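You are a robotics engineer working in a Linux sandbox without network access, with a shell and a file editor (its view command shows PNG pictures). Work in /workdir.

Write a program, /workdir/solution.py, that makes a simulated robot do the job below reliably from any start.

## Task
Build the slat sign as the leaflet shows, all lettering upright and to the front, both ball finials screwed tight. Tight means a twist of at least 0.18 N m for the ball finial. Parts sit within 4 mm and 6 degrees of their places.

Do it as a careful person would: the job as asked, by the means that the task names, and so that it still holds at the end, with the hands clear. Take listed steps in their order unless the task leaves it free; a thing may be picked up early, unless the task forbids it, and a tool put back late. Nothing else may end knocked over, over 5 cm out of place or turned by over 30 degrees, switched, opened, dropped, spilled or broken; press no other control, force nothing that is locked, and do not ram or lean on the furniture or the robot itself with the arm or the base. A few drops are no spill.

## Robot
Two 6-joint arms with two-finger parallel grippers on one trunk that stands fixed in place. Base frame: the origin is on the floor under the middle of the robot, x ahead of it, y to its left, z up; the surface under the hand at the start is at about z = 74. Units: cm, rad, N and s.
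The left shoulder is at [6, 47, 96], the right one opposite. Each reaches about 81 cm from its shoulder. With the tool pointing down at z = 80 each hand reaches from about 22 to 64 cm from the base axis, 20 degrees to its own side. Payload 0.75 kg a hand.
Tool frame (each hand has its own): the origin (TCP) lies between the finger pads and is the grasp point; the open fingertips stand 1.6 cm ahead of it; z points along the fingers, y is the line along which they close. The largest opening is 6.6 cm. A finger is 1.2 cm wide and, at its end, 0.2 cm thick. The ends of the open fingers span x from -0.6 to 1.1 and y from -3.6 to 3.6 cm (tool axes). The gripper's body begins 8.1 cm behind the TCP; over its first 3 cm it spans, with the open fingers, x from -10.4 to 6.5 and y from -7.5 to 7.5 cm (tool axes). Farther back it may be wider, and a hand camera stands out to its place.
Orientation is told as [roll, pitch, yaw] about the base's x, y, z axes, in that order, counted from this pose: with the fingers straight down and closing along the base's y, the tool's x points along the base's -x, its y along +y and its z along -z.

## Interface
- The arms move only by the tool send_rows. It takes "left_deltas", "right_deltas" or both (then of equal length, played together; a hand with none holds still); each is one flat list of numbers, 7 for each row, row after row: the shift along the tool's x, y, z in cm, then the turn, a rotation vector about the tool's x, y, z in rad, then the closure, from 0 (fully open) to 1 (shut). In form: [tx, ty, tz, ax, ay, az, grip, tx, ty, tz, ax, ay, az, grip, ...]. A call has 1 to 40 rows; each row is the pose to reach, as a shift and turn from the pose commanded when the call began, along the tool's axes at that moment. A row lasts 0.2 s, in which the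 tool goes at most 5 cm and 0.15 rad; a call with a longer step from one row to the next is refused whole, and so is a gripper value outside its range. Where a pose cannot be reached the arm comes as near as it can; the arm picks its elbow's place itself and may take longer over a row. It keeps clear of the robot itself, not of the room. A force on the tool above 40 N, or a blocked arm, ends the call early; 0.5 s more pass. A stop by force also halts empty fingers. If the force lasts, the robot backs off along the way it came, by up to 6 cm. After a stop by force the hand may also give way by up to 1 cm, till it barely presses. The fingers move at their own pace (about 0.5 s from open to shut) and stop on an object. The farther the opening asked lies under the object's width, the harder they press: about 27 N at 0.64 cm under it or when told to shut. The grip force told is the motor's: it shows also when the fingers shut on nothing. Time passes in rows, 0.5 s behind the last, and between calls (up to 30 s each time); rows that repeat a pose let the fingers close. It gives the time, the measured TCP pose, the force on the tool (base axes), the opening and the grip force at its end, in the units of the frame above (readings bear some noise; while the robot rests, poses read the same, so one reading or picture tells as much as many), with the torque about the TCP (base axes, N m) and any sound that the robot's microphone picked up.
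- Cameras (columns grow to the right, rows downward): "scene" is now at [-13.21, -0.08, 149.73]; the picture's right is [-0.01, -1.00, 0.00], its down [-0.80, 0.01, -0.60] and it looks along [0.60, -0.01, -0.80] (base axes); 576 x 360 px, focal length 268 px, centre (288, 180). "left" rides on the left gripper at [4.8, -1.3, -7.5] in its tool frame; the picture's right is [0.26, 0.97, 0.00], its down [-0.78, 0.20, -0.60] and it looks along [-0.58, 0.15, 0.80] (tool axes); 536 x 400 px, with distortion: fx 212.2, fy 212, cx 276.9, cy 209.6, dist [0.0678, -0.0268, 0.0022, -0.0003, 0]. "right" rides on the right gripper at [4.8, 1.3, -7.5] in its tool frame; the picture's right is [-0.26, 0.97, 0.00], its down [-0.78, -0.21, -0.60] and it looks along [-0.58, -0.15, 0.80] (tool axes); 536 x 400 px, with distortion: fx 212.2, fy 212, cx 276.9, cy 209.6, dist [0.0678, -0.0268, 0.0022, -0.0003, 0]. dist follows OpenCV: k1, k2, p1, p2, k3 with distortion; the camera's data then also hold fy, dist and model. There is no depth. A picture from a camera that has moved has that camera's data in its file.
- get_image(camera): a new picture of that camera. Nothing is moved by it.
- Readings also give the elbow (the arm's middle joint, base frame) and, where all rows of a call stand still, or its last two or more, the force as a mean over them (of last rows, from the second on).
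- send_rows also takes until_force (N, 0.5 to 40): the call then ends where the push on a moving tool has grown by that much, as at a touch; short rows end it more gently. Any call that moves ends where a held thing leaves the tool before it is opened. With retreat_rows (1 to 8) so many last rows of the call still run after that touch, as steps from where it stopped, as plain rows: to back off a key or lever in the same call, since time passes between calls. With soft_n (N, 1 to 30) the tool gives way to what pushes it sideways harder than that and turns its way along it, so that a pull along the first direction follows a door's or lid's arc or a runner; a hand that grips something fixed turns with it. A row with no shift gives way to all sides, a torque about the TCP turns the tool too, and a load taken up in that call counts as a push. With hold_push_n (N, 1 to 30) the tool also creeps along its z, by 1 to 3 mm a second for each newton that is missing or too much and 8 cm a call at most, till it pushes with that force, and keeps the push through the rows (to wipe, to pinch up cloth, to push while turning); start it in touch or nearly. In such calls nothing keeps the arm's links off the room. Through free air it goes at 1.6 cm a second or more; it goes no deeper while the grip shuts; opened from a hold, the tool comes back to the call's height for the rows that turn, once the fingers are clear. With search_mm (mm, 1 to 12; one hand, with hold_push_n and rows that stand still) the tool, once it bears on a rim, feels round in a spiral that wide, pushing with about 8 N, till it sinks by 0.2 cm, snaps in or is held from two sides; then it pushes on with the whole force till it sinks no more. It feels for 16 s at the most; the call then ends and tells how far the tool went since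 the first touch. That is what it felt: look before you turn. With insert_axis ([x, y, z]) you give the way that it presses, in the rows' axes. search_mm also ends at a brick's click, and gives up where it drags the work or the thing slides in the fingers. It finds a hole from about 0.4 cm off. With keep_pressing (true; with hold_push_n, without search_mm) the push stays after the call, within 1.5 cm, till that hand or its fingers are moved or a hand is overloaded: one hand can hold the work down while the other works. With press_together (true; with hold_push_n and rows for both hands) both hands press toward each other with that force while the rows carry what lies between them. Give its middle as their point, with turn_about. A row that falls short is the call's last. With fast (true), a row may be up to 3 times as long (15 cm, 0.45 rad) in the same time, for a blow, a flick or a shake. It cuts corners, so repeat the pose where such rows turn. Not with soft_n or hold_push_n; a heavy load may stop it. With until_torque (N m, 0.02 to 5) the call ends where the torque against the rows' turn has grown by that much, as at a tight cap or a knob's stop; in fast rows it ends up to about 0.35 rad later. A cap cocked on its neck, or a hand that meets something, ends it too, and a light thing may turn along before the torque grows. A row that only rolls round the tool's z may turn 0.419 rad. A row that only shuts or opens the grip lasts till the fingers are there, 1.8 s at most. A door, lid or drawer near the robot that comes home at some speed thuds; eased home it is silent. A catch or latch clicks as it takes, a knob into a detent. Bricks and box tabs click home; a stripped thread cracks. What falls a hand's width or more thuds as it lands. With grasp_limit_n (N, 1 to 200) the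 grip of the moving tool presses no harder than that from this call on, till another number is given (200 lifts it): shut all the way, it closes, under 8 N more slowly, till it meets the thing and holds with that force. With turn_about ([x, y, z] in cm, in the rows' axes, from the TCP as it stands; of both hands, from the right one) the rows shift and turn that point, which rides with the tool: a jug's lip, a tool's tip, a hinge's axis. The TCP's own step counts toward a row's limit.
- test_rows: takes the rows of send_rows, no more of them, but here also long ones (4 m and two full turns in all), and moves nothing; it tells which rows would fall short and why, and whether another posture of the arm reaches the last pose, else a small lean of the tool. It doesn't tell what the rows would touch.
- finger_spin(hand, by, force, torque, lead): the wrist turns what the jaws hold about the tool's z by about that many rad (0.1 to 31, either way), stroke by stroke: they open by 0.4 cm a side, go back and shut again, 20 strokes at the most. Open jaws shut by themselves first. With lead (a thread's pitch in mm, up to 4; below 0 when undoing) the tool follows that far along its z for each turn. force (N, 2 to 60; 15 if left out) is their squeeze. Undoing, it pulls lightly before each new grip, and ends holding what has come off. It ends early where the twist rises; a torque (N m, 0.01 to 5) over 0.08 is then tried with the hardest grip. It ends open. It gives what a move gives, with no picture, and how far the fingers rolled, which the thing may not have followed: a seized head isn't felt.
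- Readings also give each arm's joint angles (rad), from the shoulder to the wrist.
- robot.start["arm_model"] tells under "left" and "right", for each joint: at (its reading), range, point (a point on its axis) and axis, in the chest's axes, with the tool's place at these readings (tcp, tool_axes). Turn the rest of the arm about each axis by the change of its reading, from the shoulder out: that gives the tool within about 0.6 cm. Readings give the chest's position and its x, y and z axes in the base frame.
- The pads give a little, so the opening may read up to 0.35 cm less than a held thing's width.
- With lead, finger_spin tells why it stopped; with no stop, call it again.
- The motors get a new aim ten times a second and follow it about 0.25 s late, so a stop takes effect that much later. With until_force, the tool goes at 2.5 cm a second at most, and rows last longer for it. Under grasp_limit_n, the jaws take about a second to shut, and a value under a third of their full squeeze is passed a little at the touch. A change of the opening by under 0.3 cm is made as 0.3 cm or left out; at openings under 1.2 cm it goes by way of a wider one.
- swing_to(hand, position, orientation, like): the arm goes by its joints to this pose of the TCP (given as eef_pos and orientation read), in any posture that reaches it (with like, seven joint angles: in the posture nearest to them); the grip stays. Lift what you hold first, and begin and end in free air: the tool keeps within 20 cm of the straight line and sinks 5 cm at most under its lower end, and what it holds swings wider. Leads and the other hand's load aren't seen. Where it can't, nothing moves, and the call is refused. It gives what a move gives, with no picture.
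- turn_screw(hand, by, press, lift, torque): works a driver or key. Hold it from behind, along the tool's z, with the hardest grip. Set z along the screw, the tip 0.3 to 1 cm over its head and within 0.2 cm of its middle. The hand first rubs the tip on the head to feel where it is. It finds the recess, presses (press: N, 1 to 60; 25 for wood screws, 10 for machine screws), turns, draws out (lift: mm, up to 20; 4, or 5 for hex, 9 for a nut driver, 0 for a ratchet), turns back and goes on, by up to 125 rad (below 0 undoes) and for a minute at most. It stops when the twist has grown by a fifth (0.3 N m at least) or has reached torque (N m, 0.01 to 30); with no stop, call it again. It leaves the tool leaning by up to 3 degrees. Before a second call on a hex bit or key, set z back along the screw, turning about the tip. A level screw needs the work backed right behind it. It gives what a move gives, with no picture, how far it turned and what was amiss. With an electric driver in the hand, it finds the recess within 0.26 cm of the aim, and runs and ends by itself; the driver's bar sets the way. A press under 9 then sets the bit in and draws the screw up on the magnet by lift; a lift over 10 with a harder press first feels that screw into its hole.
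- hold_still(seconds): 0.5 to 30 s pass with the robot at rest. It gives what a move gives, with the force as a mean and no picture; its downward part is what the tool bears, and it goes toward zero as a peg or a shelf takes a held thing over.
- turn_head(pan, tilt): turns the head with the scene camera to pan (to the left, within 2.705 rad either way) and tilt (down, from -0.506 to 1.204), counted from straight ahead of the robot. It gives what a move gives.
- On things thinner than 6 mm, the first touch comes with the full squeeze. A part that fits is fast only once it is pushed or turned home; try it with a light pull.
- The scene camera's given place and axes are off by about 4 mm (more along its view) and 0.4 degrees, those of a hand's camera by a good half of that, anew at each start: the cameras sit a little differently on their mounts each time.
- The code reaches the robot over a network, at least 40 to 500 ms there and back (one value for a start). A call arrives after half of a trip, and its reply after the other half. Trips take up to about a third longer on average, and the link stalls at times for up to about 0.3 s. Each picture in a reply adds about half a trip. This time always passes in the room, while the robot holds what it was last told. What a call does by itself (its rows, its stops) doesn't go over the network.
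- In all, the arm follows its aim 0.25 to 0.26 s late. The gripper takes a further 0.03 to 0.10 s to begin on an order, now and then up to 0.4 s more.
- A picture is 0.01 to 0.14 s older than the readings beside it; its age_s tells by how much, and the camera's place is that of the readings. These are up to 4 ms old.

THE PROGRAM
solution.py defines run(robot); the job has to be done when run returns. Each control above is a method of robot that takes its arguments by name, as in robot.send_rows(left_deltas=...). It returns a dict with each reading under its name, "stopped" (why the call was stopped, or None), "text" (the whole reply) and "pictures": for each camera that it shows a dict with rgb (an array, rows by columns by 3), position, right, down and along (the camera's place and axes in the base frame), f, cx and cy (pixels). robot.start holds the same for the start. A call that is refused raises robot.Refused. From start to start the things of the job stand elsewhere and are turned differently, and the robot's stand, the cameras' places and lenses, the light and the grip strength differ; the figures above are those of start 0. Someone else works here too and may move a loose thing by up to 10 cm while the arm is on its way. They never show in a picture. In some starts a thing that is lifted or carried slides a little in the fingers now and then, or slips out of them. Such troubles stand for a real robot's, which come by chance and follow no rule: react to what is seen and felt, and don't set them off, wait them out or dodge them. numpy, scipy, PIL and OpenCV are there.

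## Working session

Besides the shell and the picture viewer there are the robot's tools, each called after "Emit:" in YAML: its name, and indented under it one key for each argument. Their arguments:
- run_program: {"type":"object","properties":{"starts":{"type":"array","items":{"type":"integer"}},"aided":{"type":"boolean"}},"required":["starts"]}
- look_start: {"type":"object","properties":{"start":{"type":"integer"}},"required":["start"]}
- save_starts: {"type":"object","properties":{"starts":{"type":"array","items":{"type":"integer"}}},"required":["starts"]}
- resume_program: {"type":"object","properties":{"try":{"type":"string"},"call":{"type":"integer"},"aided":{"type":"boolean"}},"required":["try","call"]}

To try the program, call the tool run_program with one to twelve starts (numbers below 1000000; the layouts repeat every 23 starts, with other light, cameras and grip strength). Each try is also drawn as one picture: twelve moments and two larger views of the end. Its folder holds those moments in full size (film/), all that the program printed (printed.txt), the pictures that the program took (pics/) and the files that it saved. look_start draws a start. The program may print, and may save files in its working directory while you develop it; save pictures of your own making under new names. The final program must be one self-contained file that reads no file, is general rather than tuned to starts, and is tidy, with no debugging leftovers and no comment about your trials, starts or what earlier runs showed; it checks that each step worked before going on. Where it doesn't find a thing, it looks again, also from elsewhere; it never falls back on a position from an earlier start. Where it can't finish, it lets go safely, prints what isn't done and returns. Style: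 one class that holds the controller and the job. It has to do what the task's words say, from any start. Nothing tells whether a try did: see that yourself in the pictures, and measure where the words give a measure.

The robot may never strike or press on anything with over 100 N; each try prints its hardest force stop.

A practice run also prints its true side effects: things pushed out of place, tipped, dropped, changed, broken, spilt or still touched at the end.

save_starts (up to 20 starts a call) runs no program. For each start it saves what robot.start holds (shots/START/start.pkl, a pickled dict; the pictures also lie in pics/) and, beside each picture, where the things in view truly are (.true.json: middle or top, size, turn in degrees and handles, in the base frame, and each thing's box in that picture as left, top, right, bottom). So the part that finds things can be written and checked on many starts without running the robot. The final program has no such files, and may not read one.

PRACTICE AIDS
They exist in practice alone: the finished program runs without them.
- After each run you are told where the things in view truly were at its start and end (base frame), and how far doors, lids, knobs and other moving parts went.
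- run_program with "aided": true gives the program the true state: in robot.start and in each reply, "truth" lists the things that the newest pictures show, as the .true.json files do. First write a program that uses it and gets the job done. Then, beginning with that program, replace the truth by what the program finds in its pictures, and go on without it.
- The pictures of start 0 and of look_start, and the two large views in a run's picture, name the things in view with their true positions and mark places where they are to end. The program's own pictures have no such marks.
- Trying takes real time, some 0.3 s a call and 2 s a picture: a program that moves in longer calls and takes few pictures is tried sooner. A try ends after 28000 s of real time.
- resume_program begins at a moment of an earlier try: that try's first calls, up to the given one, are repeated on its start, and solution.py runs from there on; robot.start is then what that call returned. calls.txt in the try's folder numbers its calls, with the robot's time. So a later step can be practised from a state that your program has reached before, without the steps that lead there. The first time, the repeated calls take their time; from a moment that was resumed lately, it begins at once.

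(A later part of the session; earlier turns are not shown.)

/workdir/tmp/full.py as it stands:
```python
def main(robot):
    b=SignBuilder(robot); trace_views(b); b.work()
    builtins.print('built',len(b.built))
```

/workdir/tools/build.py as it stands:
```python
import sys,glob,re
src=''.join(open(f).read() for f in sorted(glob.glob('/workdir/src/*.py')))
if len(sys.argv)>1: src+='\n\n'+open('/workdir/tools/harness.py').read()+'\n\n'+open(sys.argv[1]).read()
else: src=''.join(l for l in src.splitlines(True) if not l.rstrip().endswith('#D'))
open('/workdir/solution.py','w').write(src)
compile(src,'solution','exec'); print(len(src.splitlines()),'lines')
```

```bash
cd /workdir; grep -n "TROUBLE\|STOPPED\|colour" runs/06[123]_*/dbg.txt; grep -v option runs/061_start157/dbg.txt | cut -c1-170 | head -24; echo; grep -v option runs/062_start149/dbg.txt | cut -c1-170 | head -24; echo;  grep -v option runs/063_start150/dbg.txt | cut -c1-170 | head -44
```

```text
runs/063_start150/dbg.txt:24:# 388 TROUBLE the green slat stuck on its way
case ('060_start157', 'trouble462') 0.3
set post [ 32.65  31.95  76.4  -88.88] [ 32.78  31.94  75.2  -88.25]
   suspect ['hand', 'hand', 'post'] [73] [0.72] [0.83] [array([ 0.03,  0.16,  0.08,  0.  ,  0.  , -0.01]), array([ 0.,  0., -0.,  0.,  0.,  0.]), array([ 0.04,  0.01,  0.
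# 489 sought post [32.46 31.48 75.21 -0.83 -1.41 -0.83] None
plan post left [-0.7   0.    6.   -2.22  0.    2.22] -2.993
plan post left [-0.7   0.    6.   -2.22  0.    2.22] -0.942
plan post left [-0.7  0.  12.  -2.9  0.   1.2] 4.757
plan post left [-0.7   0.    6.   -2.22  0.    2.22] 8.904
# 493 near post 11 (7, array([0.9]), array([114]))
# 496 near post 4.5 (1, array([0.91]), array([135]))
take post left short [ 0.14 -0.06  0.01] width 2.31 32.0
# 506 held 2.31 [ 0.23 -0.01  1.56 -0.    0.    0.01] (1, array([0.77]), array([141]))
set post [  28.     24.7    75.2  -118.88] [  27.83   24.87   75.2  -118.95]
plan post left [-0.7  0.  12.  -2.9  0.   1.2] 3.613
# 519 near post 11 (1, array([0.84]), array([123]))
# 522 near post 4.5 (0, array([0.79]), array([134]))
take post left short [ 0.09 -0.02  0.01] width 2.34 32.0
# 529 held 2.34 [ 0.24 -0.01  1.63  0.01 -0.   -0.  ] (0, array([0.71]), array([149]))
# 533 seen 1 [[-0.48, 0.1, 6.76]] [2.67 2.31 1.27] (0, array([0.8, 0. ]), array([149,   0]))
vantage [0.94 1.16] [0, 80, 40, 90, 18]
# 537 seen 2 [[-0.41, 0.24, 6.43]] [0.64 0.37 0.66] (2, array([0.79, 0.85]), array([ 76, 158]))
# 547 seen 1 [[-0.05, 0.06, 2.89]] [1.18 1.08 0.98] (0, array([0.81, 0.  ]), array([151,   0]))
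# 549 seen 2 [[-0.09, 0.1, 2.89]] [0.56 0.28 0.72] (1, array([0.82, 0.88]), array([ 97, 140]))
# 554 seen 1 [[-0.03, -0.05, 2.96]] [0.69 0.51 0.77] (0, array([0.79, 0.  ]), array([149,   0]))

case ('060_start149', 'trouble102') 0.1
# 114 sought finial [30.52 19.73 77.2   3.14 -0.02 -0.  ] None
# 120 sought foot [ 59.22 -12.61  74.    -0.     0.    -1.49] None
plan finial left [-0.   -0.47  2.58  0.68 -0.68  1.46] 16.341
# 127 near finial 11 (1, array([0.78]), array([63]))
# 130 near finial 4.5 (0, array([0.73]), array([67]))
take finial left short [ 0.1  -0.   -0.02] width 2.61 29.5
# 136 held 2.61 [ 0.09 -0.    0.93 -0.01 -0.02  0.  ] (1, array([0.83]), array([55]))
set finial [  24.8    22.61   75.3  -150.  ] [  24.93   22.53   75.3  -150.18]
   suspect ['hand', 'hand', 'foot'] [178] [0.65] [0.72] [array([-0., -0.,  0.,  0., -0., -0.]), array([ 0.05, -0.06, -0.13, -0.01, -0.  , -0.  ]), array([-0.07,  0.01,  0
# 152 near foot 11 (2, array([0.71]), array([179]))
# 155 near foot 4.5 (3, array([0.67]), array([148]))
hooked 0 0
haul 1 right [-6. -0. -0.] [-6.04 -0.73  0.  ] 9.886 [  55.71  -13.53   74.   -102.46]
    [  56.05  -13.37   74.   -102.88] [ 9.16 -0.26  3.27] [12.3, 3.8, 5.6]
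haul 1 right [-5.2  3.  -0. ] [-4.56  1.48  0.  ] 13.829 [  53.45  -12.59   74.   -116.29]
    [  53.64  -12.77   74.   -116.81] [ 8.83 -0.23  3.28] [10.3, -2.7, 4.8]
haul 1 right [-5.2  3.  -0. ] [-4.89  1.98  0.  ] 16.139 [  50.6   -12.03   74.   -131.19]
    [  50.99  -12.06   74.   -132.11] [ 9.17 -0.24  3.29] [10.2, -2.1, 3.4]
haul 1 right [-3.   5.2 -0. ] [-1.56  3.88  0.  ] 20.0 [  50.58   -9.45   74.   -143.2 ]
    [  50.14   -9.46   74.   -142.94] [ 8.52 -0.2   3.28] [3.1, -11.0, 8.2]
haul 1 right [-5.2  3.   0. ] [-5.06  2.57  0.  ] 20.0 [  46.11   -8.65   74.   -156.07]
    [  46.17   -8.88   74.   -158.72] [ 9.15 -0.27  3.3 ] [7.7, -1.8, 4.9]
haul 1 right [-5.2 -3.  -0. ] [-5.67 -4.08  0.  ] 17.165 [  40.25  -12.38   74.   -154.7 ]

case ('060_start150', '3') 0.1
plan green slat left [3.   0.   1.7  0.   2.79 0.  ] 22.552
# 348 near green slat 11 (2, array([0.91, 0.93, 0.88, 0.86, 0.83]), array([ 92, 100,  81,  26, 152]))
# 351 near green slat 4.5 (2, array([0.92, 0.83, 0.75, 0.86, 0.8 ]), array([ 60,  60,  68,  55, 114]))
take green slat left short [ 0.02  0.01 -0.02] width 0.68 33.5
# 358 held 0.68 [ 0.26 -0.    1.63 -0.01 -0.    0.  ] (0, array([0.58]), array([35]))
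# 361 seen 2 [[-0.09, -0.0, 24.0], [-0.13, -0.1, 25.15]] [2.61 1.48 2.14] (1, array([0.7 , 0.  , 0.62]), array([35,  0, 32]))
vantage [1.09 2.13] [1, 20, 85, 270, 14]
# 366 seen 3 [[-0.27, 0.22, 24.38], [-0.33, -0.17, 25.71]] [1.16 0.91 0.54] (20, array([0.82, 0.71, 0.74]), array([225, 113, 163]))
# 370 seen 2 [[0.02, -0.0, 20.66], [-0.02, 0.04, 21.79]] [1.25 0.99 0.87] (1, array([0.66, 0.  , 0.71]), array([41,  0, 33]))
   suspect ['hand', 'hand', 'foot'] [141 115 162] [0.77 0.73 0.76] [0.85 0.73 0.78] [array([-0.02, -0.11,  0.06,  0.  ,  0.  ,  0.01]), array([ 0.01, -0.03,  0.07, -0.  ,
# 372 seen 3 [[0.09, -0.07, 20.58], [0.05, -0.06, 21.68]] [1.17 1.07 0.55] (2, array([0.8 , 0.74, 0.77]), array([137, 116, 162]))
   path [0.1  0.04 0.09] [0.1, -1.9, 1.6]
   path [-0.03  0.05 -0.01] [0.6, -0.4, 1.6]
   path [ 0.13  0.1  -0.01] [3.7, -6.8, 0.1]
   path [ 0.13  0.09 -0.02] [2.9, -6.1, 0.2]
   path [ 0.13  0.08 -0.02] [3.4, -6.3, 0.7]
   path [0.13 0.1  0.04] [2.1, -4.3, 2.0]
# 380 seen 3 [[-0.06, -0.02, 15.85], [-0.09, -0.24, 16.87]] [1.02 0.97 0.54] (5, array([0.79, 0.71, 0.8 ]), array([118,  92, 161]))
in 0 [2.05 1.03]
down [-2.2, 4.6, 6.2] [[0.27, 0.01, 0.37], [0.27, 0.01, 0.31]]
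# 386 seen 2 [[0.25, 0.05, 6.13], [0.25, 0.03, 6.05]] [1.87 0.76 1.31] (0, array([0.78, 0.  , 0.7 ]), array([34,  0,  4]))
home [[0.27, 0.06, 0.33], [0.27, 0.02, 0.25]]
# 388 TROUBLE the green slat stuck on its way
== checkpoint trouble388 call 388 cpu 15 MB 181
# 401 sought foot [29.96  0.91 74.    0.   -0.   -1.62] None
# 407 seen 2 [[0.13, 0.01, 23.99], [0.08, 0.01, 25.27]] [3.16 1.39 1.71] (1, array([0.69, 0.  , 0.66]), array([35,  0, 47]))
vantage [1.25 2.1 ] [2, 140, 70, 180, 18]
# 412 seen 3 [[0.32, -0.07, 24.35], [0.28, -0.08, 25.47]] [1.35 1.14 0.47] (7, array([0.92, 0.73, 0.61]), array([ 53, 194,  57]))
# 419 seen 2 [[0.0, 0.06, 20.86], [-0.03, -0.01, 21.98]] [1.41 1.13 0.89] (0, array([0.68, 0.  , 0.71]), array([38,  0, 28]))
# 421 seen 3 [[0.07, 0.01, 20.89], [0.04, -0.03, 22.0]] [1.07 0.86 0.41] (2, array([0.76, 0.77, 0.63]), array([190, 196,  53]))
   path [0.01 0.04 0.08] [0.1, -0.9, 0.7]
   path [-0.11  0.06 -0.03] [0.5, -0.5, 1.4]
   path [ 0.    0.13 -0.07] [3.1, -6.1, 0.6]
   path [-0.07  0.05 -0.07] [1.8, -3.1, 1.3]
   suspect ['hand', 'hand', 'foot'] [179 147  50] [0.84 0.72 0.53] [0.79 0.78 0.65] [array([ 0.03, -0.01,  0.09,  0.  ,  0.  ,  0.  ]), array([-0.17, -0.07, -0.  ,  0.  ,
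# 427 seen 3 [[-0.16, 0.21, 15.86], [-0.19, -0.21, 16.79]] [0.92 0.9  0.52] (3, array([0.8 , 0.77, 0.67]), array([198, 149,  58]))
in 0 [2.04 1.11]
down [-0.5, -0.9, 2.1] [[0.06, -0.0, 0.03], [0.06, 0.08, 0.11]]
# 433 seen 2 [[0.06, 0.01, 5.6], [0.06, 0.1, 5.86]] [1.87 0.76 1.33] (1, array([0.74, 0.  , 0.66]), array([40,  0,  4]))
home [[0.08, 0.01, -0.2], [0.08, 0.09, 0.06]]
vantage [1.37 1.54] [1, 340, 55, 0, 18]
after [ 0.04 -0.04 -0.05  0.56  0.32  0.08]
== checkpoint 4 call 440 cpu 29 MB 181
```

```bash
cd /workdir && cp -r src old/src_064 && python tools/build.py tmp/full.py && df -h . | tail -1 && du -sh runs
```

```text
2435 lines
/dev/vda        252G   23G   59G  29% /
22G	runs
```

Emit:
run_program:
  starts: [163,164,165,166,167,168,169,170,171,172,173,174]

```text
start 163: the program ran to its end; ended at 3365 s after 1880 calls; force stops 0; side effects: none; picture: runs/064_start163/film.png
truly, at the start (base frame, cm): sign foot middle [58.1, -3.7, 75.8], turned -160.0 degrees; grooved post middle [65.8, 17.5, 86.5], turned -70.0 degrees; grooved post middle [68.5, 10.0, 86.5], turned 110.0 degrees; spacer strip middle [35.4, -27.2, 75.6], turned -86.0 degrees; green slat middle [52.4, 16.7, 75.9], turned -99.0 degrees; spacer strip middle [39.3, -27.0, 75.6], turned -86.0 degrees; blue slat middle [40.5, 18.6, 75.9], turned -99.0 degrees; spacer strip middle [43.2, -26.7, 75.6], turned -86.0 degrees; white slat middle [56.3, 16.1, 75.9], turned -99.0 degrees; spacer strip middle [47.1, -26.5, 75.6], turned -86.0 degrees; yellow slat middle [44.5, 18.0, 75.9], turned -99.0 degrees; spacer strip middle [51.0, -26.2, 75.6], turned -86.0 degrees; red slat middle [48.4, 17.4, 75.9], turned -99.0 degrees; cross rail middle [29.0, -7.5,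 74.7], turned -96.0 degrees; red star middle [65.1, -30.0, 77.3], turned -105.0 degrees; white star middle [63.2, -36.7, 77.3], turned -105.0 degrees
truly, at the end (base frame, cm): sign foot middle [30.6, -0.4, 75.8], turned -95.0 degrees; grooved post middle [31.4, 8.5, 86.9], turned -95.0 degrees; grooved post middle [29.9, -9.2, 86.9], turned 84.0 degrees; spacer strip middle [30.7, -0.4, 89.0], turned 86.0 degrees; green slat middle [30.6, -0.4, 79.8], turned -94.0 degrees; spacer strip middle [30.7, -0.3, 78.0], turned -95.0 degrees; blue slat middle [30.6, -0.3, 83.5], turned -95.0 degrees; spacer strip middle [30.7, -0.3, 92.7], turned -94.0 degrees; white slat middle [30.6, -0.3, 87.2], turned -95.0 degrees; spacer strip middle [30.7, -0.3, 81.7], turned -95.0 degrees; yellow slat middle [30.7, -0.3, 90.9], turned -94.0 degrees; spacer strip middle [30.6, -0.4, 85.3], turned -95.0 degrees; red slat middle [30.7, -0.3, 94.6], turned -94.0 degrees; cross rail middle [30.7, -0.3, 97.1], turned -94.0 degrees; red star middle [31.0, 4.5, 99.2], turned -94.0 degrees; white star middle [30.7, -0.3, 99.2], turned -94.0 degrees
built 18

start 164: the program ran to its end; ended at 3383 s after 1901 calls; force stops 0; side effects: none; picture: runs/064_start164/film.png
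truly, at the start (base frame, cm): sign foot middle [53.4, 5.0, 75.8], turned -93.0 degrees; grooved post middle [67.9, 31.2, 86.5], turned -111.0 degrees; grooved post middle [65.0, 23.7, 86.5], turned 69.0 degrees; spacer strip middle [29.9, -21.5, 75.6], turned -79.0 degrees; green slat middle [45.7, 28.8, 75.9], turned -86.0 degrees; spacer strip middle [33.7, -20.7, 75.6], turned -79.0 degrees; blue slat middle [33.8, 28.0, 75.9], turned -86.0 degrees; spacer strip middle [37.6, -20.0, 75.6], turned -79.0 degrees; white slat middle [49.7, 29.0, 75.9], turned -86.0 degrees; spacer strip middle [41.4, -19.2, 75.6], turned -79.0 degrees; yellow slat middle [37.8, 28.2, 75.9], turned -86.0 degrees; spacer strip middle [45.2, -18.5, 75.6], turned -79.0 degrees; red slat middle [41.8, 28.5, 75.9], turned -86.0 degrees; cross rail middle [31.9, 5.4, 74.7], turned -89.0 degrees; blue star middle [52.1, -20.9, 77.3], turned -56.0 degrees; ball finial middle [40.9, 14.3, 75.6], turned -86.0 degrees
truly, at the end (base frame, cm): sign foot middle [32.6, 1.8, 75.8], turned -93.0 degrees; grooved post middle [33.1, 10.7, 86.9], turned -94.0 degrees; grooved post middle [32.1, -7.1, 86.9], turned 85.0 degrees; spacer strip middle [32.6, 1.8, 81.7], turned 87.0 degrees; green slat middle [32.7, 1.8, 79.8], turned -93.0 degrees; spacer strip middle [32.6, 1.8, 78.0], turned 87.0 degrees; blue slat middle [32.7, 1.9, 83.5], turned -93.0 degrees; spacer strip middle [32.6, 1.8, 92.7], turned -93.0 degrees; white slat middle [32.7, 1.7, 87.2], turned -93.0 degrees; spacer strip middle [32.6, 1.8, 89.0], turned -93.0 degrees; yellow slat middle [32.6, 1.9, 90.9], turned -93.0 degrees; spacer strip middle [32.6, 1.7, 85.3], turned 87.0 degrees; red slat middle [32.6, 1.9, 94.6],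 turned -93.0 degrees; cross rail middle [32.7, 1.7, 97.1], turned 86.0 degrees; red star middle [33.0, 6.5, 99.2], turned -94.0 degrees; white star middle [32.6, 1.6, 99.2], turned -94.0 degrees
built 18

start 165: the program ran to its end; ended at 3138 s after 1594 calls; force stops 0; side effects: none; picture: runs/064_start165/film.png
truly, at the start (base frame, cm): sign foot middle [57.6, -9.2, 75.8], turned 1.0 degrees; grooved post middle [65.1, 12.8, 86.5], turned -90.0 degrees; grooved post middle [65.1, 4.8, 86.5], turned 90.0 degrees; spacer strip middle [34.7, -23.5, 75.6], turned -106.0 degrees; green slat middle [52.6, 12.9, 75.9], turned -97.0 degrees; spacer strip middle [38.4, -24.6, 75.6], turned -106.0 degrees; blue slat middle [40.7, 14.3, 75.9], turned -97.0 degrees; spacer strip middle [42.1, -25.7, 75.6], turned -106.0 degrees; white slat middle [56.6, 12.4, 75.9], turned -97.0 degrees; spacer strip middle [45.9, -26.8, 75.6], turned -106.0 degrees; yellow slat middle [44.7, 13.8, 75.9], turned -97.0 degrees; spacer strip middle [49.6, -27.9, 75.6], turned -106.0 degrees; red slat middle [48.6, 13.3, 75.9], turned -97.0 degrees; cross rail middle [32.0, 18.5, 74.7], turned -77.0 degrees; red star middle [58.3, -25.4, 77.3], turned -106.0 degrees; white star middle [56.4, -32.1, 77.3], turned -106.0 degrees
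truly, at the end (base frame, cm): sign foot middle [30.2, -1.1, 75.8], turned -89.0 degrees; grooved post middle [30.1, 7.8, 86.9], turned -90.0 degrees; grooved post middle [30.4, -10.0, 86.9], turned 90.0 degrees; spacer strip middle [30.3, -1.1, 89.0], turned -89.0 degrees; green slat middle [30.3, -1.1, 79.8], turned -89.0 degrees; spacer strip middle [30.2, -1.1, 78.0], turned 91.0 degrees; blue slat middle [30.2, -1.1, 83.5], turned -89.0 degrees; spacer strip middle [30.3, -1.1, 92.7], turned 91.0 degrees; white slat middle [30.3, -1.1, 87.2], turned -89.0 degrees; spacer strip middle [30.3, -1.2, 85.3], turned -89.0 degrees; yellow slat middle [30.3, -1.1, 90.9], turned -89.0 degrees; spacer strip middle [30.3, -1.1, 81.7], turned -89.0 degrees; red slat middle [30.3, -1.1, 94.6], turned -89.0 degrees; cross rail middle [30.3, -1.1, 97.1], turned -88.0 degrees; red star middle [30.2, 3.7, 99.2], turned -89.0 degrees; white star middle [30.4, -1.1, 99.2], turned -89.0 degrees
built 18

start 166: the program ran to its end; ended at 3353 s after 1659 calls; force stops 0; side effects: none; picture: runs/064_start166/film.png
truly, at the start (base frame, cm): sign foot middle [57.4, 3.1, 75.8], turned -116.0 degrees; grooved post middle [76.0, 30.0, 86.5], turned -111.0 degrees; grooved post middle [73.2, 22.5, 86.5], turned 69.0 degrees; spacer strip middle [42.2, -17.1, 75.6], turned -118.0 degrees; green slat middle [48.2, 26.7, 75.9], turned -80.0 degrees; spacer strip middle [45.7, -18.9, 75.6], turned -118.0 degrees; blue slat middle [36.4, 24.6, 75.9], turned -80.0 degrees; spacer strip middle [49.1, -20.7, 75.6], turned -118.0 degrees; white slat middle [52.2, 27.4, 75.9], turned -80.0 degrees; spacer strip middle [52.6, -22.5, 75.6], turned -118.0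 degrees; yellow slat middle [40.3, 25.3, 75.9], turned -80.0 degrees; spacer strip middle [56.0, -24.3, 75.6], turned -118.0 degrees; red slat middle [44.3, 26.0, 75.9], turned -80.0 degrees; cross rail middle [30.7, -4.0, 74.7], turned 89.0 degrees; red star middle [64.1, -21.7, 77.3], turned -89.0 degrees; white star middle [64.2, -28.7, 77.3], turned -89.0 degrees
truly, at the end (base frame, cm): sign foot middle [33.4, 0.2, 75.8], turned -89.0 degrees; grooved post middle [33.3, 9.1, 86.9], turned -90.0 degrees; grooved post middle [33.7, -8.7, 86.9], turned 90.0 degrees; spacer strip middle [33.4, 0.3, 78.0], turned -89.0 degrees; green slat middle [33.5, 0.3, 79.8], turned -89.0 degrees; spacer strip middle [33.5, 0.3, 92.7], turned 91.0 degrees; blue slat middle [33.5, 0.3, 83.5], turned -89.0 degrees; spacer strip middle [33.5, 0.3, 85.3], turned 91.0 degrees; white slat middle [33.4, 0.3, 87.2], turned -89.0 degrees; spacer strip middle [33.5, 0.2, 81.7], turned -89.0 degrees; yellow slat middle [33.5, 0.3, 90.9], turned -88.0 degrees; spacer strip middle [33.5, 0.3, 89.0], turned 91.0 degrees; red slat middle [33.5, 0.3, 94.6], turned -89.0 degrees; cross rail middle [33.5, 0.3, 97.1], turned -88.0 degrees; red star middle [33.3, 5.1, 99.2], turned -89.0 degrees; white star middle [33.5, 0.2, 99.2], turned -89.0 degrees
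built 18

start 167: the program ran to its end; ended at 3267 s after 1779 calls; force stops 0; side effects: none; picture: runs/064_start167/film.png
truly, at the start (base frame, cm): sign foot middle [63.4, -12.2, 75.8], turned 85.0 degrees; grooved post middle [66.0, 15.9, 86.5], turned -74.0 degrees; grooved post middle [68.1, 8.2, 86.5], turned 106.0 degrees; spacer strip middle [40.7, -38.9, 75.6], turned -97.0 degrees; green slat middle [48.1, 12.2, 75.9], turned -91.0 degrees; spacer strip middle [44.6, -39.3, 75.6], turned -97.0 degrees; blue slat middle [36.1, 12.3, 75.9], turned -91.0 degrees; spacer strip middle [48.5, -39.8, 75.6], turned -97.0 degrees; white slat middle [52.1, 12.1, 75.9], turned -91.0 degrees; spacer strip middle [52.4, -40.2, 75.6], turned -97.0 degrees; yellow slat middle [40.1, 12.3, 75.9], turned -91.0 degrees; spacer strip middle [56.2, -40.7, 75.6], turned -97.0 degrees; red slat middle [44.1, 12.2, 75.9], turned -91.0 degrees; cross rail middle [43.7, -22.5, 74.7], turned -14.0 degrees; red star middle [64.1, -38.8, 77.3], turned -91.0 degrees; white star middle [64.0, -45.8, 77.3], turned -91.0 degrees
truly, at the end (base frame, cm): sign foot middle [26.6, -0.5, 75.8], turned -85.0 degrees; grooved post middle [25.9, 8.4, 86.9], turned -86.0 degrees; grooved post middle [27.3, -9.4, 86.9], turned 93.0 degrees; spacer strip middle [26.6, -0.5, 89.0], turned -85.0 degrees; green slat middle [26.7, -0.4, 79.8], turned -85.0 degrees; spacer strip middle [26.6, -0.4, 92.7], turned -85.0 degrees; blue slat middle [26.6, -0.5, 83.5], turned -85.0 degrees; spacer strip middle [26.6, -0.5, 85.3], turned -85.0 degrees; white slat middle [26.6, -0.4, 87.2], turned -85.0 degrees; spacer strip middle [26.6, -0.5, 81.7], turned -85.0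 degrees; yellow slat middle [26.6, -0.4, 90.9], turned -85.0 degrees; spacer strip middle [26.6, -0.4, 78.0], turned -85.0 degrees; red slat middle [26.6, -0.4, 94.6], turned -85.0 degrees; cross rail middle [26.7, -0.5, 97.1], turned 95.0 degrees; red star middle [26.3, 4.2, 99.2], turned -85.0 degrees; white star middle [26.6, -0.5, 99.2], turned -85.0 degrees
built 18

start 168: the program ran to its end; ended at 3024 s after 1643 calls; force stops 0; side effects: none; picture: runs/064_start168/film.png
truly, at the start (base frame, cm): sign foot middle [56.8, -12.2, 75.8], turned -38.0 degrees; grooved post middle [66.4, 18.6, 86.5], turned -58.0 degrees; grooved post middle [70.7, 11.9, 86.5], turned 122.0 degrees; spacer strip middle [40.4, -38.0, 75.6], turned -79.0 degrees; green slat middle [53.3, 9.0, 75.9], turned -93.0 degrees; spacer strip middle [44.2, -37.3, 75.6], turned -79.0 degrees; blue slat middle [41.3, 9.8, 75.9], turned -93.0 degrees; spacer strip middle [48.0, -36.5, 75.6], turned -79.0 degrees; white slat middle [57.3, 8.8, 75.9], turned -93.0 degrees; spacer strip middle [51.9, -35.8, 75.6], turned -79.0 degrees; yellow slat middle [45.3, 9.5, 75.9], turned -93.0 degrees; spacer strip middle [55.7, -35.1, 75.6], turned -79.0 degrees; red slat middle [49.3, 9.3, 75.9], turned -93.0 degrees; cross rail middle [28.2, -12.8, 74.7], turned -54.0 degrees; red star middle [63.3, -35.9, 77.3], turned -91.0 degrees; white star middle [63.1, -42.8, 77.3], turned -91.0 degrees
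truly, at the end (base frame, cm): sign foot middle [28.1, -1.2, 75.8], turned -91.0 degrees; grooved post middle [28.3, 7.8, 86.9], turned -92.0 degrees; grooved post middle [28.0, -10.1, 86.9], turned 88.0 degrees; spacer strip middle [28.2, -1.2, 78.0], turned 89.0 degrees; green slat middle [28.2, -1.2, 79.8], turned -91.0 degrees; spacer strip middle [28.2, -1.3, 81.7], turned -91.0 degrees; blue slat middle [28.2, -1.2, 83.5], turned -91.0 degrees; spacer strip middle [28.1, -1.1, 89.0], turned 89.0 degrees; white slat middle [28.1, -1.2, 87.2], turned -91.0 degrees; spacer strip middle [28.1, -1.1, 92.7], turned 89.0 degrees; yellow slat middle [28.1, -1.1, 90.9], turned -91.0 degrees; spacer strip middle [28.2, -1.2, 85.4], turned -91.0 degrees; red slat middle [28.1, -1.1, 94.6], turned -91.0 degrees; cross rail middle [28.2, -1.2, 97.1], turned -92.0 degrees; red star middle [28.3, 3.6, 99.2], turned -92.0 degrees; white star middle [28.2, -1.2, 99.2], turned -92.0 degrees
built 18

start 169: the program ran to its end; ended at 3622 s after 1779 calls; force stops 0; side effects: none; picture: runs/064_start169/film.png
truly, at the start (base frame, cm): sign foot middle [59.5, -10.4, 75.8], turned -104.0 degrees; grooved post middle [66.6, 16.1, 86.5], turned -87.0 degrees; grooved post middle [67.0, 8.1, 86.5], turned 93.0 degrees; spacer strip middle [36.4, -34.0, 75.6], turned -95.0 degrees; green slat middle [52.5, 12.4, 75.9], turned -90.0 degrees; spacer strip middle [40.3, -34.4, 75.6], turned -95.0 degrees; blue slat middle [40.5, 12.5, 75.9], turned -90.0 degrees; spacer strip middle [44.2, -34.7, 75.6], turned -95.0 degrees; white slat middle [56.5, 12.4, 75.9], turned -90.0 degrees; spacer strip middle [48.1, -35.1, 75.6], turned -95.0 degrees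; yellow slat middle [44.5, 12.5, 75.9], turned -90.0 degrees; spacer strip middle [51.9, -35.4, 75.6], turned -95.0 degrees; red slat middle [48.5, 12.4, 75.9], turned -90.0 degrees; cross rail middle [23.4, 9.7, 74.7], turned -89.0 degrees; red star middle [60.5, -40.3, 77.3], turned -108.0 degrees; white star middle [58.4, -47.0, 77.3], turned -108.0 degrees
truly, at the end (base frame, cm): sign foot middle [30.6, 0.5, 75.8], turned -93.0 degrees; grooved post middle [31.1, 9.5, 86.9], turned -94.0 degrees; grooved post middle [30.2, -8.4, 86.9], turned 87.0 degrees; spacer strip middle [30.7, 0.5, 81.7], turned 87.0 degrees; green slat middle [30.7, 0.5, 79.8], turned -93.0 degrees; spacer strip middle [30.7, 0.6, 85.4], turned -93.0 degrees; blue slat middle [30.7, 0.6, 83.5], turned -93.0 degrees; spacer strip middle [30.7, 0.6, 89.0], turned -93.0 degrees; white slat middle [30.7, 0.6, 87.2], turned -93.0 degrees; spacer strip middle [30.7, 0.6, 92.7], turned 87.0 degrees; yellow slat middle [30.7, 0.6, 90.9], turned -93.0 degrees; spacer strip middle [30.7, 0.5, 78.0], turned 87.0 degrees; red slat middle [30.7, 0.7, 94.6], turned -93.0 degrees; cross rail middle [30.7, 0.5, 97.1], turned 87.0 degrees; red star middle [30.9, 5.2, 99.2], turned -93.0 degrees; white star middle [30.7, 0.4, 99.2], turned -93.0 degrees
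built 18

start 170: the program ran to its end; ended at 999 s after 447 calls; force stops 0; side effects: slat post1 is still touched; picture: runs/064_start170/film.png
truly, at the start (base frame, cm): sign foot middle [58.4, -6.9, 75.8], turned -83.0 degrees; grooved post middle [75.7, 20.9, 86.5], turned -114.0 degrees; grooved post middle [72.4, 13.6, 86.5], turned 66.0 degrees; spacer strip middle [35.6, -32.1, 75.6], turned -85.0 degrees; green slat middle [57.8, 16.1, 75.9], turned -104.0 degrees; spacer strip middle [39.5, -31.8, 75.6], turned -85.0 degrees; blue slat middle [46.2, 19.0, 75.9], turned -104.0 degrees; spacer strip middle [43.4, -31.5, 75.6], turned -85.0 degrees; white slat middle [61.7, 15.1, 75.9], turned -104.0 degrees; spacer strip middle [47.3, -31.1, 75.6], turned -85.0 degrees; yellow slat middle [50.1, 18.1, 75.9], turned -104.0 degrees; spacer strip middle [51.2, -30.8, 75.6], turned -85.0 degrees; red slat middle [54.0, 17.1, 75.9], turned -104.0 degrees; cross rail middle [47.5, -5.3, 74.7], turned -88.0 degrees; red star middle [60.5, -33.4, 77.3], turned -103.0 degrees; white star middle [59.0, -40.2, 77.3], turned -103.0 degrees
truly, at the end (base frame, cm): sign foot middle [31.4, -1.2, 75.8], turned -85.0 degrees; grooved post middle [30.7, 7.6, 86.9], turned -85.0 degrees; grooved post middle [32.4, -10.7, 93.8], turned 94.0 degrees; spacer strip middle [35.6, -32.1, 75.6], turned -85.0 degrees; green slat middle [57.8, 16.1, 75.9], turned -104.0 degrees; spacer strip middle [39.5, -31.8, 75.6], turned -85.0 degrees; blue slat middle [46.2, 19.0, 75.9], turned -104.0 degrees; spacer strip middle [43.4, -31.5, 75.6], turned -85.0 degrees; white slat middle [61.7, 15.1, 75.9], turned -104.0 degrees; spacer strip middle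 [47.3, -31.1, 75.6], turned -85.0 degrees; yellow slat middle [50.1, 18.1, 75.9], turned -104.0 degrees; spacer strip middle [51.2, -30.8, 75.6], turned -85.0 degrees; red slat middle [54.0, 17.1, 75.9], turned -104.0 degrees; cross rail middle [28.2, -41.7, 74.7], turned 90.0 degrees; red star middle [60.5, -33.4, 77.3], turned -103.0 degrees; white star middle [59.0, -40.2, 77.3], turned -103.0 degrees
built 1

start 171: the program ran to its end; ended at 3463 s after 1701 calls; force stops 0; side effects: none; picture: runs/064_start171/film.png
truly, at the start (base frame, cm): sign foot middle [56.6, -5.0, 75.8], turned -94.0 degrees; grooved post middle [68.4, 22.1, 86.5], turned -78.0 degrees; grooved post middle [70.1, 14.3, 86.5], turned 102.0 degrees; spacer strip middle [43.0, -36.5, 75.6], turned -71.0 degrees; green slat middle [51.8, 17.0, 75.9], turned -85.0 degrees; spacer strip middle [46.7, -35.2, 75.6], turned -71.0 degrees; blue slat middle [39.8, 15.9, 75.9], turned -85.0 degrees; spacer strip middle [50.4, -33.9, 75.6], turned -71.0 degrees; white slat middle [55.8, 17.3, 75.9], turned -85.0 degrees; spacer strip middle [54.1, -32.7, 75.6], turned -71.0 degrees; yellow slat middle [43.8, 16.3, 75.9], turned -85.0 degrees; spacer strip middle [57.8, -31.4, 75.6], turned -71.0 degrees; red slat middle [47.8, 16.6, 75.9], turned -85.0 degrees; cross rail middle [29.8, -9.6, 74.7], turned -81.0 degrees; red star middle [64.5, -31.1, 77.3], turned -90.0 degrees; white star middle [64.6, -38.1, 77.3], turned -90.0 degrees
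truly, at the end (base frame, cm): sign foot middle [30.1, 0.2, 75.8], turned -96.0 degrees; grooved post middle [31.1, 9.0, 86.9], turned -97.0 degrees; grooved post middle [29.1, -8.7, 86.9], turned 82.0 degrees; spacer strip middle [30.1, 0.2, 89.0], turned 84.0 degrees; green slat middle [30.1, 0.1, 79.8], turned -96.0 degrees; spacer strip middle [30.1, 0.1, 85.3], turned 84.0 degrees; blue slat middle [30.1, 0.2, 83.5], turned -96.0 degrees; spacer strip middle [30.1, 0.2, 81.7], turned 84.0 degrees; white slat middle [30.1, 0.1, 87.2], turned -96.0 degrees; spacer strip middle [30.1, 0.1, 92.7], turned 84.0 degrees; yellow slat middle [30.1, 0.2, 90.9], turned -96.0 degrees; spacer strip middle [30.1, 0.2, 78.0], turned -96.0 degrees; red slat middle [30.1, 0.2, 94.6], turned -96.0 degrees; cross rail middle [30.2, 0.0, 97.1], turned 84.0 degrees; red star middle [30.7, 4.8, 99.2], turned -97.0 degrees; white star middle [30.1, 0.0, 99.2], turned -96.0 degrees
built 18

start 172: the program ran to its end; ended at 3270 s after 1644 calls; force stops 0; side effects: none; picture: runs/064_start172/film.png
truly, at the start (base frame, cm): sign foot middle [59.4, -12.1, 75.8], turned -85.0 degrees; grooved post middle [65.8, 18.7, 86.5], turned -67.0 degrees; grooved post middle [68.9, 11.3, 86.5], turned 113.0 degrees; spacer strip middle [40.8, -36.0, 75.6], turned -86.0 degrees; green slat middle [50.5, 12.3, 75.9], turned -77.0 degrees; spacer strip middle [44.7, -35.8, 75.6], turned -86.0 degrees; blue slat middle [38.8, 9.7, 75.9], turned -77.0 degrees; spacer strip middle [48.5, -35.5, 75.6], turned -86.0 degrees; white slat middle [54.4, 13.1, 75.9], turned -77.0 degrees; spacer strip middle [52.4, -35.3, 75.6], turned -86.0 degrees; yellow slat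 middle [42.7, 10.5, 75.9], turned -77.0 degrees; spacer strip middle [56.3, -35.0, 75.6], turned -86.0 degrees; red slat middle [46.6, 11.4, 75.9], turned -77.0 degrees; cross rail middle [26.6, 8.1, 74.7], turned 108.0 degrees; red star middle [63.6, -36.3, 77.3], turned -84.0 degrees; white star middle [64.4, -43.2, 77.3], turned -84.0 degrees
truly, at the end (base frame, cm): sign foot middle [30.3, -0.6, 75.8], turned -89.0 degrees; grooved post middle [30.2, 8.3, 86.9], turned -90.0 degrees; grooved post middle [30.6, -9.5, 86.9], turned 90.0 degrees; spacer strip middle [30.3, -0.5, 78.0], turned 91.0 degrees; green slat middle [30.4, -0.5, 79.8], turned -89.0 degrees; spacer strip middle [30.4, -0.6, 81.7], turned 91.0 degrees; blue slat middle [30.4, -0.6, 83.5], turned -89.0 degrees; spacer strip middle [30.4, -0.5, 89.0], turned 91.0 degrees; white slat middle [30.4, -0.5, 87.2], turned -89.0 degrees; spacer strip middle [30.4, -0.5, 92.7], turned -89.0 degrees; yellow slat middle [30.4, -0.5, 90.9], turned -89.0 degrees; spacer strip middle [30.4, -0.5, 85.3], turned -88.0 degrees; red slat middle [30.4, -0.5, 94.6], turned -89.0 degrees; cross rail middle [30.5, -0.6, 97.1], turned -89.0 degrees; red star middle [30.3, 4.2, 99.2], turned -89.0 degrees; white star middle [30.5, -0.6, 99.2], turned -90.0 degrees
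built 18

start 173: the program ran to its end; ended at 3073 s after 1709 calls; force stops 0; side effects: none; picture: runs/064_start173/film.png
truly, at the start (base frame, cm): sign foot middle [59.3, 4.2, 75.8], turned -81.0 degrees; grooved post middle [72.0, 29.1, 86.5], turned -124.0 degrees; grooved post middle [67.6, 22.4, 86.5], turned 56.0 degrees; spacer strip middle [35.7, -19.3, 75.6], turned -103.0 degrees; green slat middle [51.8, 27.4, 75.9], turned -83.0 degrees; spacer strip middle [39.6, -20.2, 75.6], turned -103.0 degrees; blue slat middle [39.9, 25.9, 75.9], turned -83.0 degrees; spacer strip middle [43.4, -21.0, 75.6], turned -103.0 degrees; white slat middle [55.7, 28.0, 75.9], turned -83.0 degrees; spacer strip middle [47.2, -21.9, 75.6], turned -103.0 degrees; yellow slat middle [43.8, 26.4, 75.9], turned -83.0 degrees; spacer strip middle [51.0, -22.7, 75.6], turned -103.0 degrees; red slat middle [47.8, 26.9, 75.9], turned -83.0 degrees; cross rail middle [47.8, 1.6, 74.7], turned -92.0 degrees; red star middle [58.7, -27.1, 77.3], turned -102.0 degrees; white star middle [57.2, -33.9, 77.3], turned -102.0 degrees
truly, at the end (base frame, cm): sign foot middle [30.4, 1.2, 75.8], turned -94.0 degrees; grooved post middle [31.1, 10.1, 86.9], turned -95.0 degrees; grooved post middle [29.9, -7.8, 86.9], turned 86.0 degrees; spacer strip middle [30.5, 1.2, 85.3], turned 86.0 degrees; green slat middle [30.5, 1.2, 79.8], turned -94.0 degrees; spacer strip middle [30.5, 1.2, 92.7], turned -94.0 degrees; blue slat middle [30.5, 1.2, 83.5], turned -94.0 degrees; spacer strip middle [30.5, 1.2, 78.0], turned 86.0 degrees; white slat middle [30.4, 1.1, 87.2], turned -94.0 degrees; spacer strip middle [30.5, 1.2, 81.7], turned 86.0 degrees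; yellow slat middle [30.5, 1.2, 90.9], turned -94.0 degrees; spacer strip middle [30.4, 1.1, 89.0], turned -94.0 degrees; red slat middle [30.5, 1.2, 94.6], turned -94.0 degrees; cross rail middle [30.5, 1.1, 97.1], turned 86.0 degrees; red star middle [30.8, 5.9, 99.2], turned -94.0 degrees; white star middle [30.6, 1.1, 99.2], turned -94.0 degrees
built 18

start 174: the program ran to its end; ended at 3199 s after 1638 calls; force stops 0; side effects: none; picture: runs/064_start174/film.png
truly, at the start (base frame, cm): sign foot middle [26.1, 3.8, 75.8], turned -104.0 degrees; grooved post middle [70.2, 18.6, 86.5], turned -113.0 degrees; grooved post middle [67.0, 11.3, 86.5], turned 67.0 degrees; spacer strip middle [42.5, -28.6, 75.6], turned -108.0 degrees; green slat middle [51.0, 12.8, 75.9], turned -86.0 degrees; spacer strip middle [46.2, -29.8, 75.6], turned -108.0 degrees; blue slat middle [39.0, 12.0, 75.9], turned -86.0 degrees; spacer strip middle [49.9, -31.0, 75.6], turned -108.0 degrees; white slat middle [55.0, 13.1, 75.9], turned -86.0 degrees; spacer strip middle [53.7, -32.2, 75.6], turned -108.0 degrees; yellow slat middle [43.0, 12.2, 75.9], turned -86.0 degrees; spacer strip middle [57.4, -33.4, 75.6], turned -108.0 degrees; red slat middle [47.0, 12.5, 75.9], turned -86.0 degrees; cross rail middle [55.5, -10.2, 74.7], turned 89.0 degrees; red star middle [64.0, -28.9, 77.3], turned -89.0 degrees; white star middle [64.1, -35.9, 77.3], turned -89.0 degrees
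truly, at the end (base frame, cm): sign foot middle [27.9, 0.5, 75.8], turned -93.0 degrees; grooved post middle [28.3, 9.4, 86.9], turned -93.0 degrees; grooved post middle [27.5, -8.4, 86.9], turned 87.0 degrees; spacer strip middle [27.9, 0.4, 78.0], turned 88.0 degrees; green slat middle [27.9, 0.5, 79.8], turned -93.0 degrees; spacer strip middle [27.9, 0.5, 81.7], turned 88.0 degrees; blue slat middle [27.9, 0.5, 83.5], turned -92.0 degrees; spacer strip middle [27.9, 0.6, 92.7], turned -93.0 degrees; white slat middle [27.9, 0.6, 87.2], turned -93.0 degrees; spacer strip middle [27.9, 0.5, 85.3], turned 87.0 degrees; yellow slat middle [27.9, 0.6, 90.9], turned -93.0 degrees; spacer strip middle [27.9, 0.6, 89.0], turned 87.0 degrees; red slat middle [27.9, 0.6, 94.6], turned -93.0 degrees; cross rail middle [28.0, 0.5, 97.1], turned -92.0 degrees; red star middle [28.2, 5.3, 99.2], turned -92.0 degrees; white star middle [27.9, 0.5, 99.2], turned -93.0 degrees
built 18
```

```bash
cd /workdir; grep -n "TROUBLE\|STOPPED\|colour\|On leaving\|not finished" runs/064_*/dbg.txt | cut -c1-200; grep -v option runs/064_start170/dbg.txt | sed -n '/checkpoint 1 /,$p' | cut -c1-190 | head -70
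```

```text
runs/064_start163/dbg.txt:18:# 81 TROUBLE the finial is not where it was
runs/064_start163/dbg.txt:643:   colour white star 0.583 [ 0.08 -0.09  0.16]
runs/064_start165/dbg.txt:16:# 79 TROUBLE the finial is not where it was
runs/064_start166/dbg.txt:25:# 108 TROUBLE the foot is not where it was
runs/064_start167/dbg.txt:462:# 1196 TROUBLE the finial is not where it was
runs/064_start168/dbg.txt:24:# 105 TROUBLE the foot is not where it was
runs/064_start170/dbg.txt:88:# 266 TROUBLE a move is out of reach
runs/064_start170/dbg.txt:93:# 291 TROUBLE a part lay askew in the hand
runs/064_start170/dbg.txt:110:# 364 TROUBLE a move is out of reach
runs/064_start170/dbg.txt:117:# 388 TROUBLE a move is out of reach
runs/064_start170/dbg.txt:121:# 413 TROUBLE a part lay askew in the hand
runs/064_start170/dbg.txt:133:# 447 TROUBLE a move is out of reach
runs/064_start170/dbg.txt:135:# 447 TROUBLE a move is out of reach
runs/064_start170/dbg.txt:137:# 447 TROUBLE a move is out of reach
runs/064_start170/dbg.txt:139:# 447 TROUBLE a move is out of reach
runs/064_start170/dbg.txt:153:The sign is not finished: a move is out of reach. Still to be done: cross rail, post, blue slat, yellow slat, red slat, green slat, white slat, spacer, spacer, spacer, sp
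runs/064_start170/dbg.txt:154:On leaving the work: a move is out of reach.
runs/064_start170/dbg.txt:155:On leaving the work: a move is out of reach.
runs/064_start170/dbg.txt:156:On leaving the work: a move is out of reach.
runs/064_start171/dbg.txt:37:# 139 TROUBLE the foot is not where it was
runs/064_start172/dbg.txt:183:# 486 TROUBLE there is no way to the blue slat
== checkpoint 1 call 238 cpu 60 MB 325
plan post left [-0.   -0.7  10.    1.64  1.64 -0.86] 26.552
# 244 near post 11 (1, array([0.79]), array([72]))
# 247 near post 4.5 (1, array([0.87]), array([78]))
take post left short [-0.06 -0.06  0.04] width 2.31 32.8
# 254 held 2.31 [ 0.25 -0.02  1.52  0.   -0.02 -0.  ] (1, array([0.94]), array([72]))
# 257 seen 2 [[0.08, 0.18, 4.5]] [2.28 1.79 1.42] (1, array([0.95, 0.94]), array([71, 44]))
vantage [0.75 1.02] [1, 120, 40, 90, 18]
# 261 seen 2 [[0.03, 0.35, 4.62]] [0.51 0.4  0.61] (1, array([0.78, 0.83]), array([130, 142]))
# 266 TROUBLE a move is out of reach
== checkpoint trouble266 call 266 cpu 63 MB 325
   suspect ['grasp'] [72] [0.46] [0.9] [array([ 0.03,  0.  , -0.06, -0.  , -0.03,  0.  ])]
# 280 sought foot [31.32 -1.61 74.    0.    0.   -1.49] None
set post [ 28.   24.7  75.2 180. ] [  27.68   24.71   75.2  -179.69]
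# 291 TROUBLE a part lay askew in the hand
== checkpoint trouble291 call 291 cpu 67 MB 325
# 303 sought post [27.57 24.64 75.2   0.    2.22  2.22] None
plan post left [-0.   -0.7  12.    1.58  1.58 -0.91] 17.076
# 307 near post 11 (0, array([0.78]), array([68]))
# 310 near post 4.5 (0, array([0.63]), array([85]))
take post left short [-0.09 -0.12  0.  ] width 2.28 33.2
# 318 held 2.28 [ 0.25  0.01  1.55  0.   -0.   -0.  ] (0, array([0.55]), array([86]))
# 322 seen 1 [[-0.45, 0.5, 5.59]] [2.12 2.71 1.38] (0, array([0.82, 0.  ]), array([87,  0]))
vantage [0.87 1.07] [1, 80, 40, 90, 18]
# 326 seen 2 [[-0.56, 0.47, 5.59]] [0.72 0.35 0.68] (1, array([0.69, 0.89]), array([ 82, 143]))
# 336 seen 2 [[-0.24, 0.12, 3.28]] [1.2  0.95 0.95] (0, array([0.8 , 0.77]), array([86,  6]))
# 338 seen 2 [[-0.26, 0.14, 3.32]] [0.61 0.27 0.68] (1, array([0.71, 0.9 ]), array([ 98, 127]))
# 348 seen 1 [[-0.05, -0.05, 3.14]] [0.87 0.72 0.84] (0, array([0.81, 0.5 ]), array([86,  2]))
# 350 seen 2 [[-0.06, -0.08, 3.15]] [0.55 0.25 0.64] (1, array([0.71, 0.89]), array([103, 130]))
# 360 seen 1 [[-0.31, 0.09, 3.76]] [0.91 0.82 0.87] (0, array([0.79, 0.  ]), array([86,  0]))
# 362 seen 2 [[-0.35, 0.1, 3.78]] [0.54 0.26 0.6 ] (0, array([0.69, 0.88]), array([ 97, 132]))
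# 364 TROUBLE a move is out of reach
== checkpoint trouble364 call 364 cpu 77 MB 325
# 378 sought foot [31.35 -1.58 74.    0.    0.   -1.49] None
# 384 seen 1 [[-0.46, -0.06, 5.33]] [2.07 2.63 1.32] (2, array([0.79, 0.  ]), array([86,  0]))
vantage [0.79 1.06] [0, 120, 40, 90, 18]
   suspect ['hand', 'hand', 'foot'] [131 143] [0.63 0.85] [0.71 0.84] [array([ 0.02, -0.02,  0.06,  0.  , -0.01,  0.01]), array([-0.03, -0.  , -0.01, -0.  ,  0.01,  0.  ]), array([ 0.01, -0.
# 388 seen 2 [[-0.4, -0.51, 5.28]] [0.61 0.57 0.71] (4, array([0.71, 0.85]), array([129, 151]))
# 388 TROUBLE a move is out of reach
== checkpoint trouble388 call 388 cpu 81 MB 325
# 402 sought foot [31.32 -1.58 74.    0.    0.   -1.49] None
set post [ 28.   24.7  75.2 180. ] [  28.     24.6    75.2  -179.81]
# 413 TROUBLE a part lay askew in the hand
== checkpoint trouble413 call 413 cpu 84 MB 325
# 425 sought post [27.91 24.47 75.2   0.    2.22  2.22] None
plan post left [-0.   -0.7  12.    1.58  1.58 -0.91] 17.317
# 429 near post 11 (0, array([0.76]), array([70]))
# 432 near post 4.5 (0, array([0.68]), array([84]))
take post left short [-0.14 -0.02  0.09] width 2.31 32.6
# 439 held 2.31 [ 0.22  0.01  1.49  0.    0.03 -0.  ] (2, array([0.58]), array([85]))
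# 443 seen 1 [[-0.57, -0.82, 6.35]] [2.17 3.03 1.36] (6, array([0.78, 0.  ]), array([88,  0]))
vantage [0.83 1.1 ] [1, 100, 40, 90, 18]
   suspect ['grasp'] [ 56 175] [0.59 0.88] [0.68 0.88] [array([-0.06, -0.04,  0.01,  0.02, -0.02,  0.  ])]
# 447 seen 2 [[-1.01, -1.27, 7.05]] [0.69 0.44 0.59] (2, array([0.69, 0.88]), array([ 61, 174]))
# 447 TROUBLE a move is out of reach
== checkpoint trouble447 call 447 cpu 91 MB 325
# 447 TROUBLE a move is out of reach
== checkpoint trouble447 call 447 cpu 91 MB 325
# 447 TROUBLE a move is out of reach
== checkpoint trouble447 call 447 cpu 91 MB 325
# 447 TROUBLE a move is out of reach
== checkpoint trouble447 call 447 cpu 91 MB 325
Traceback (most recent call last):
  File "solution.py", line 2337, in work
    self.assemble()
    ~~~~~~~~~~~~~^^
  File "solution.py", line 2329, in assemble
    self.persist(self.build, parts, joint)
    ~~~~~~~~~~~~^^^^^^^^^^^^^^^^^^^^^^^^^^
  File "solution.py", line 2323, in persist
```

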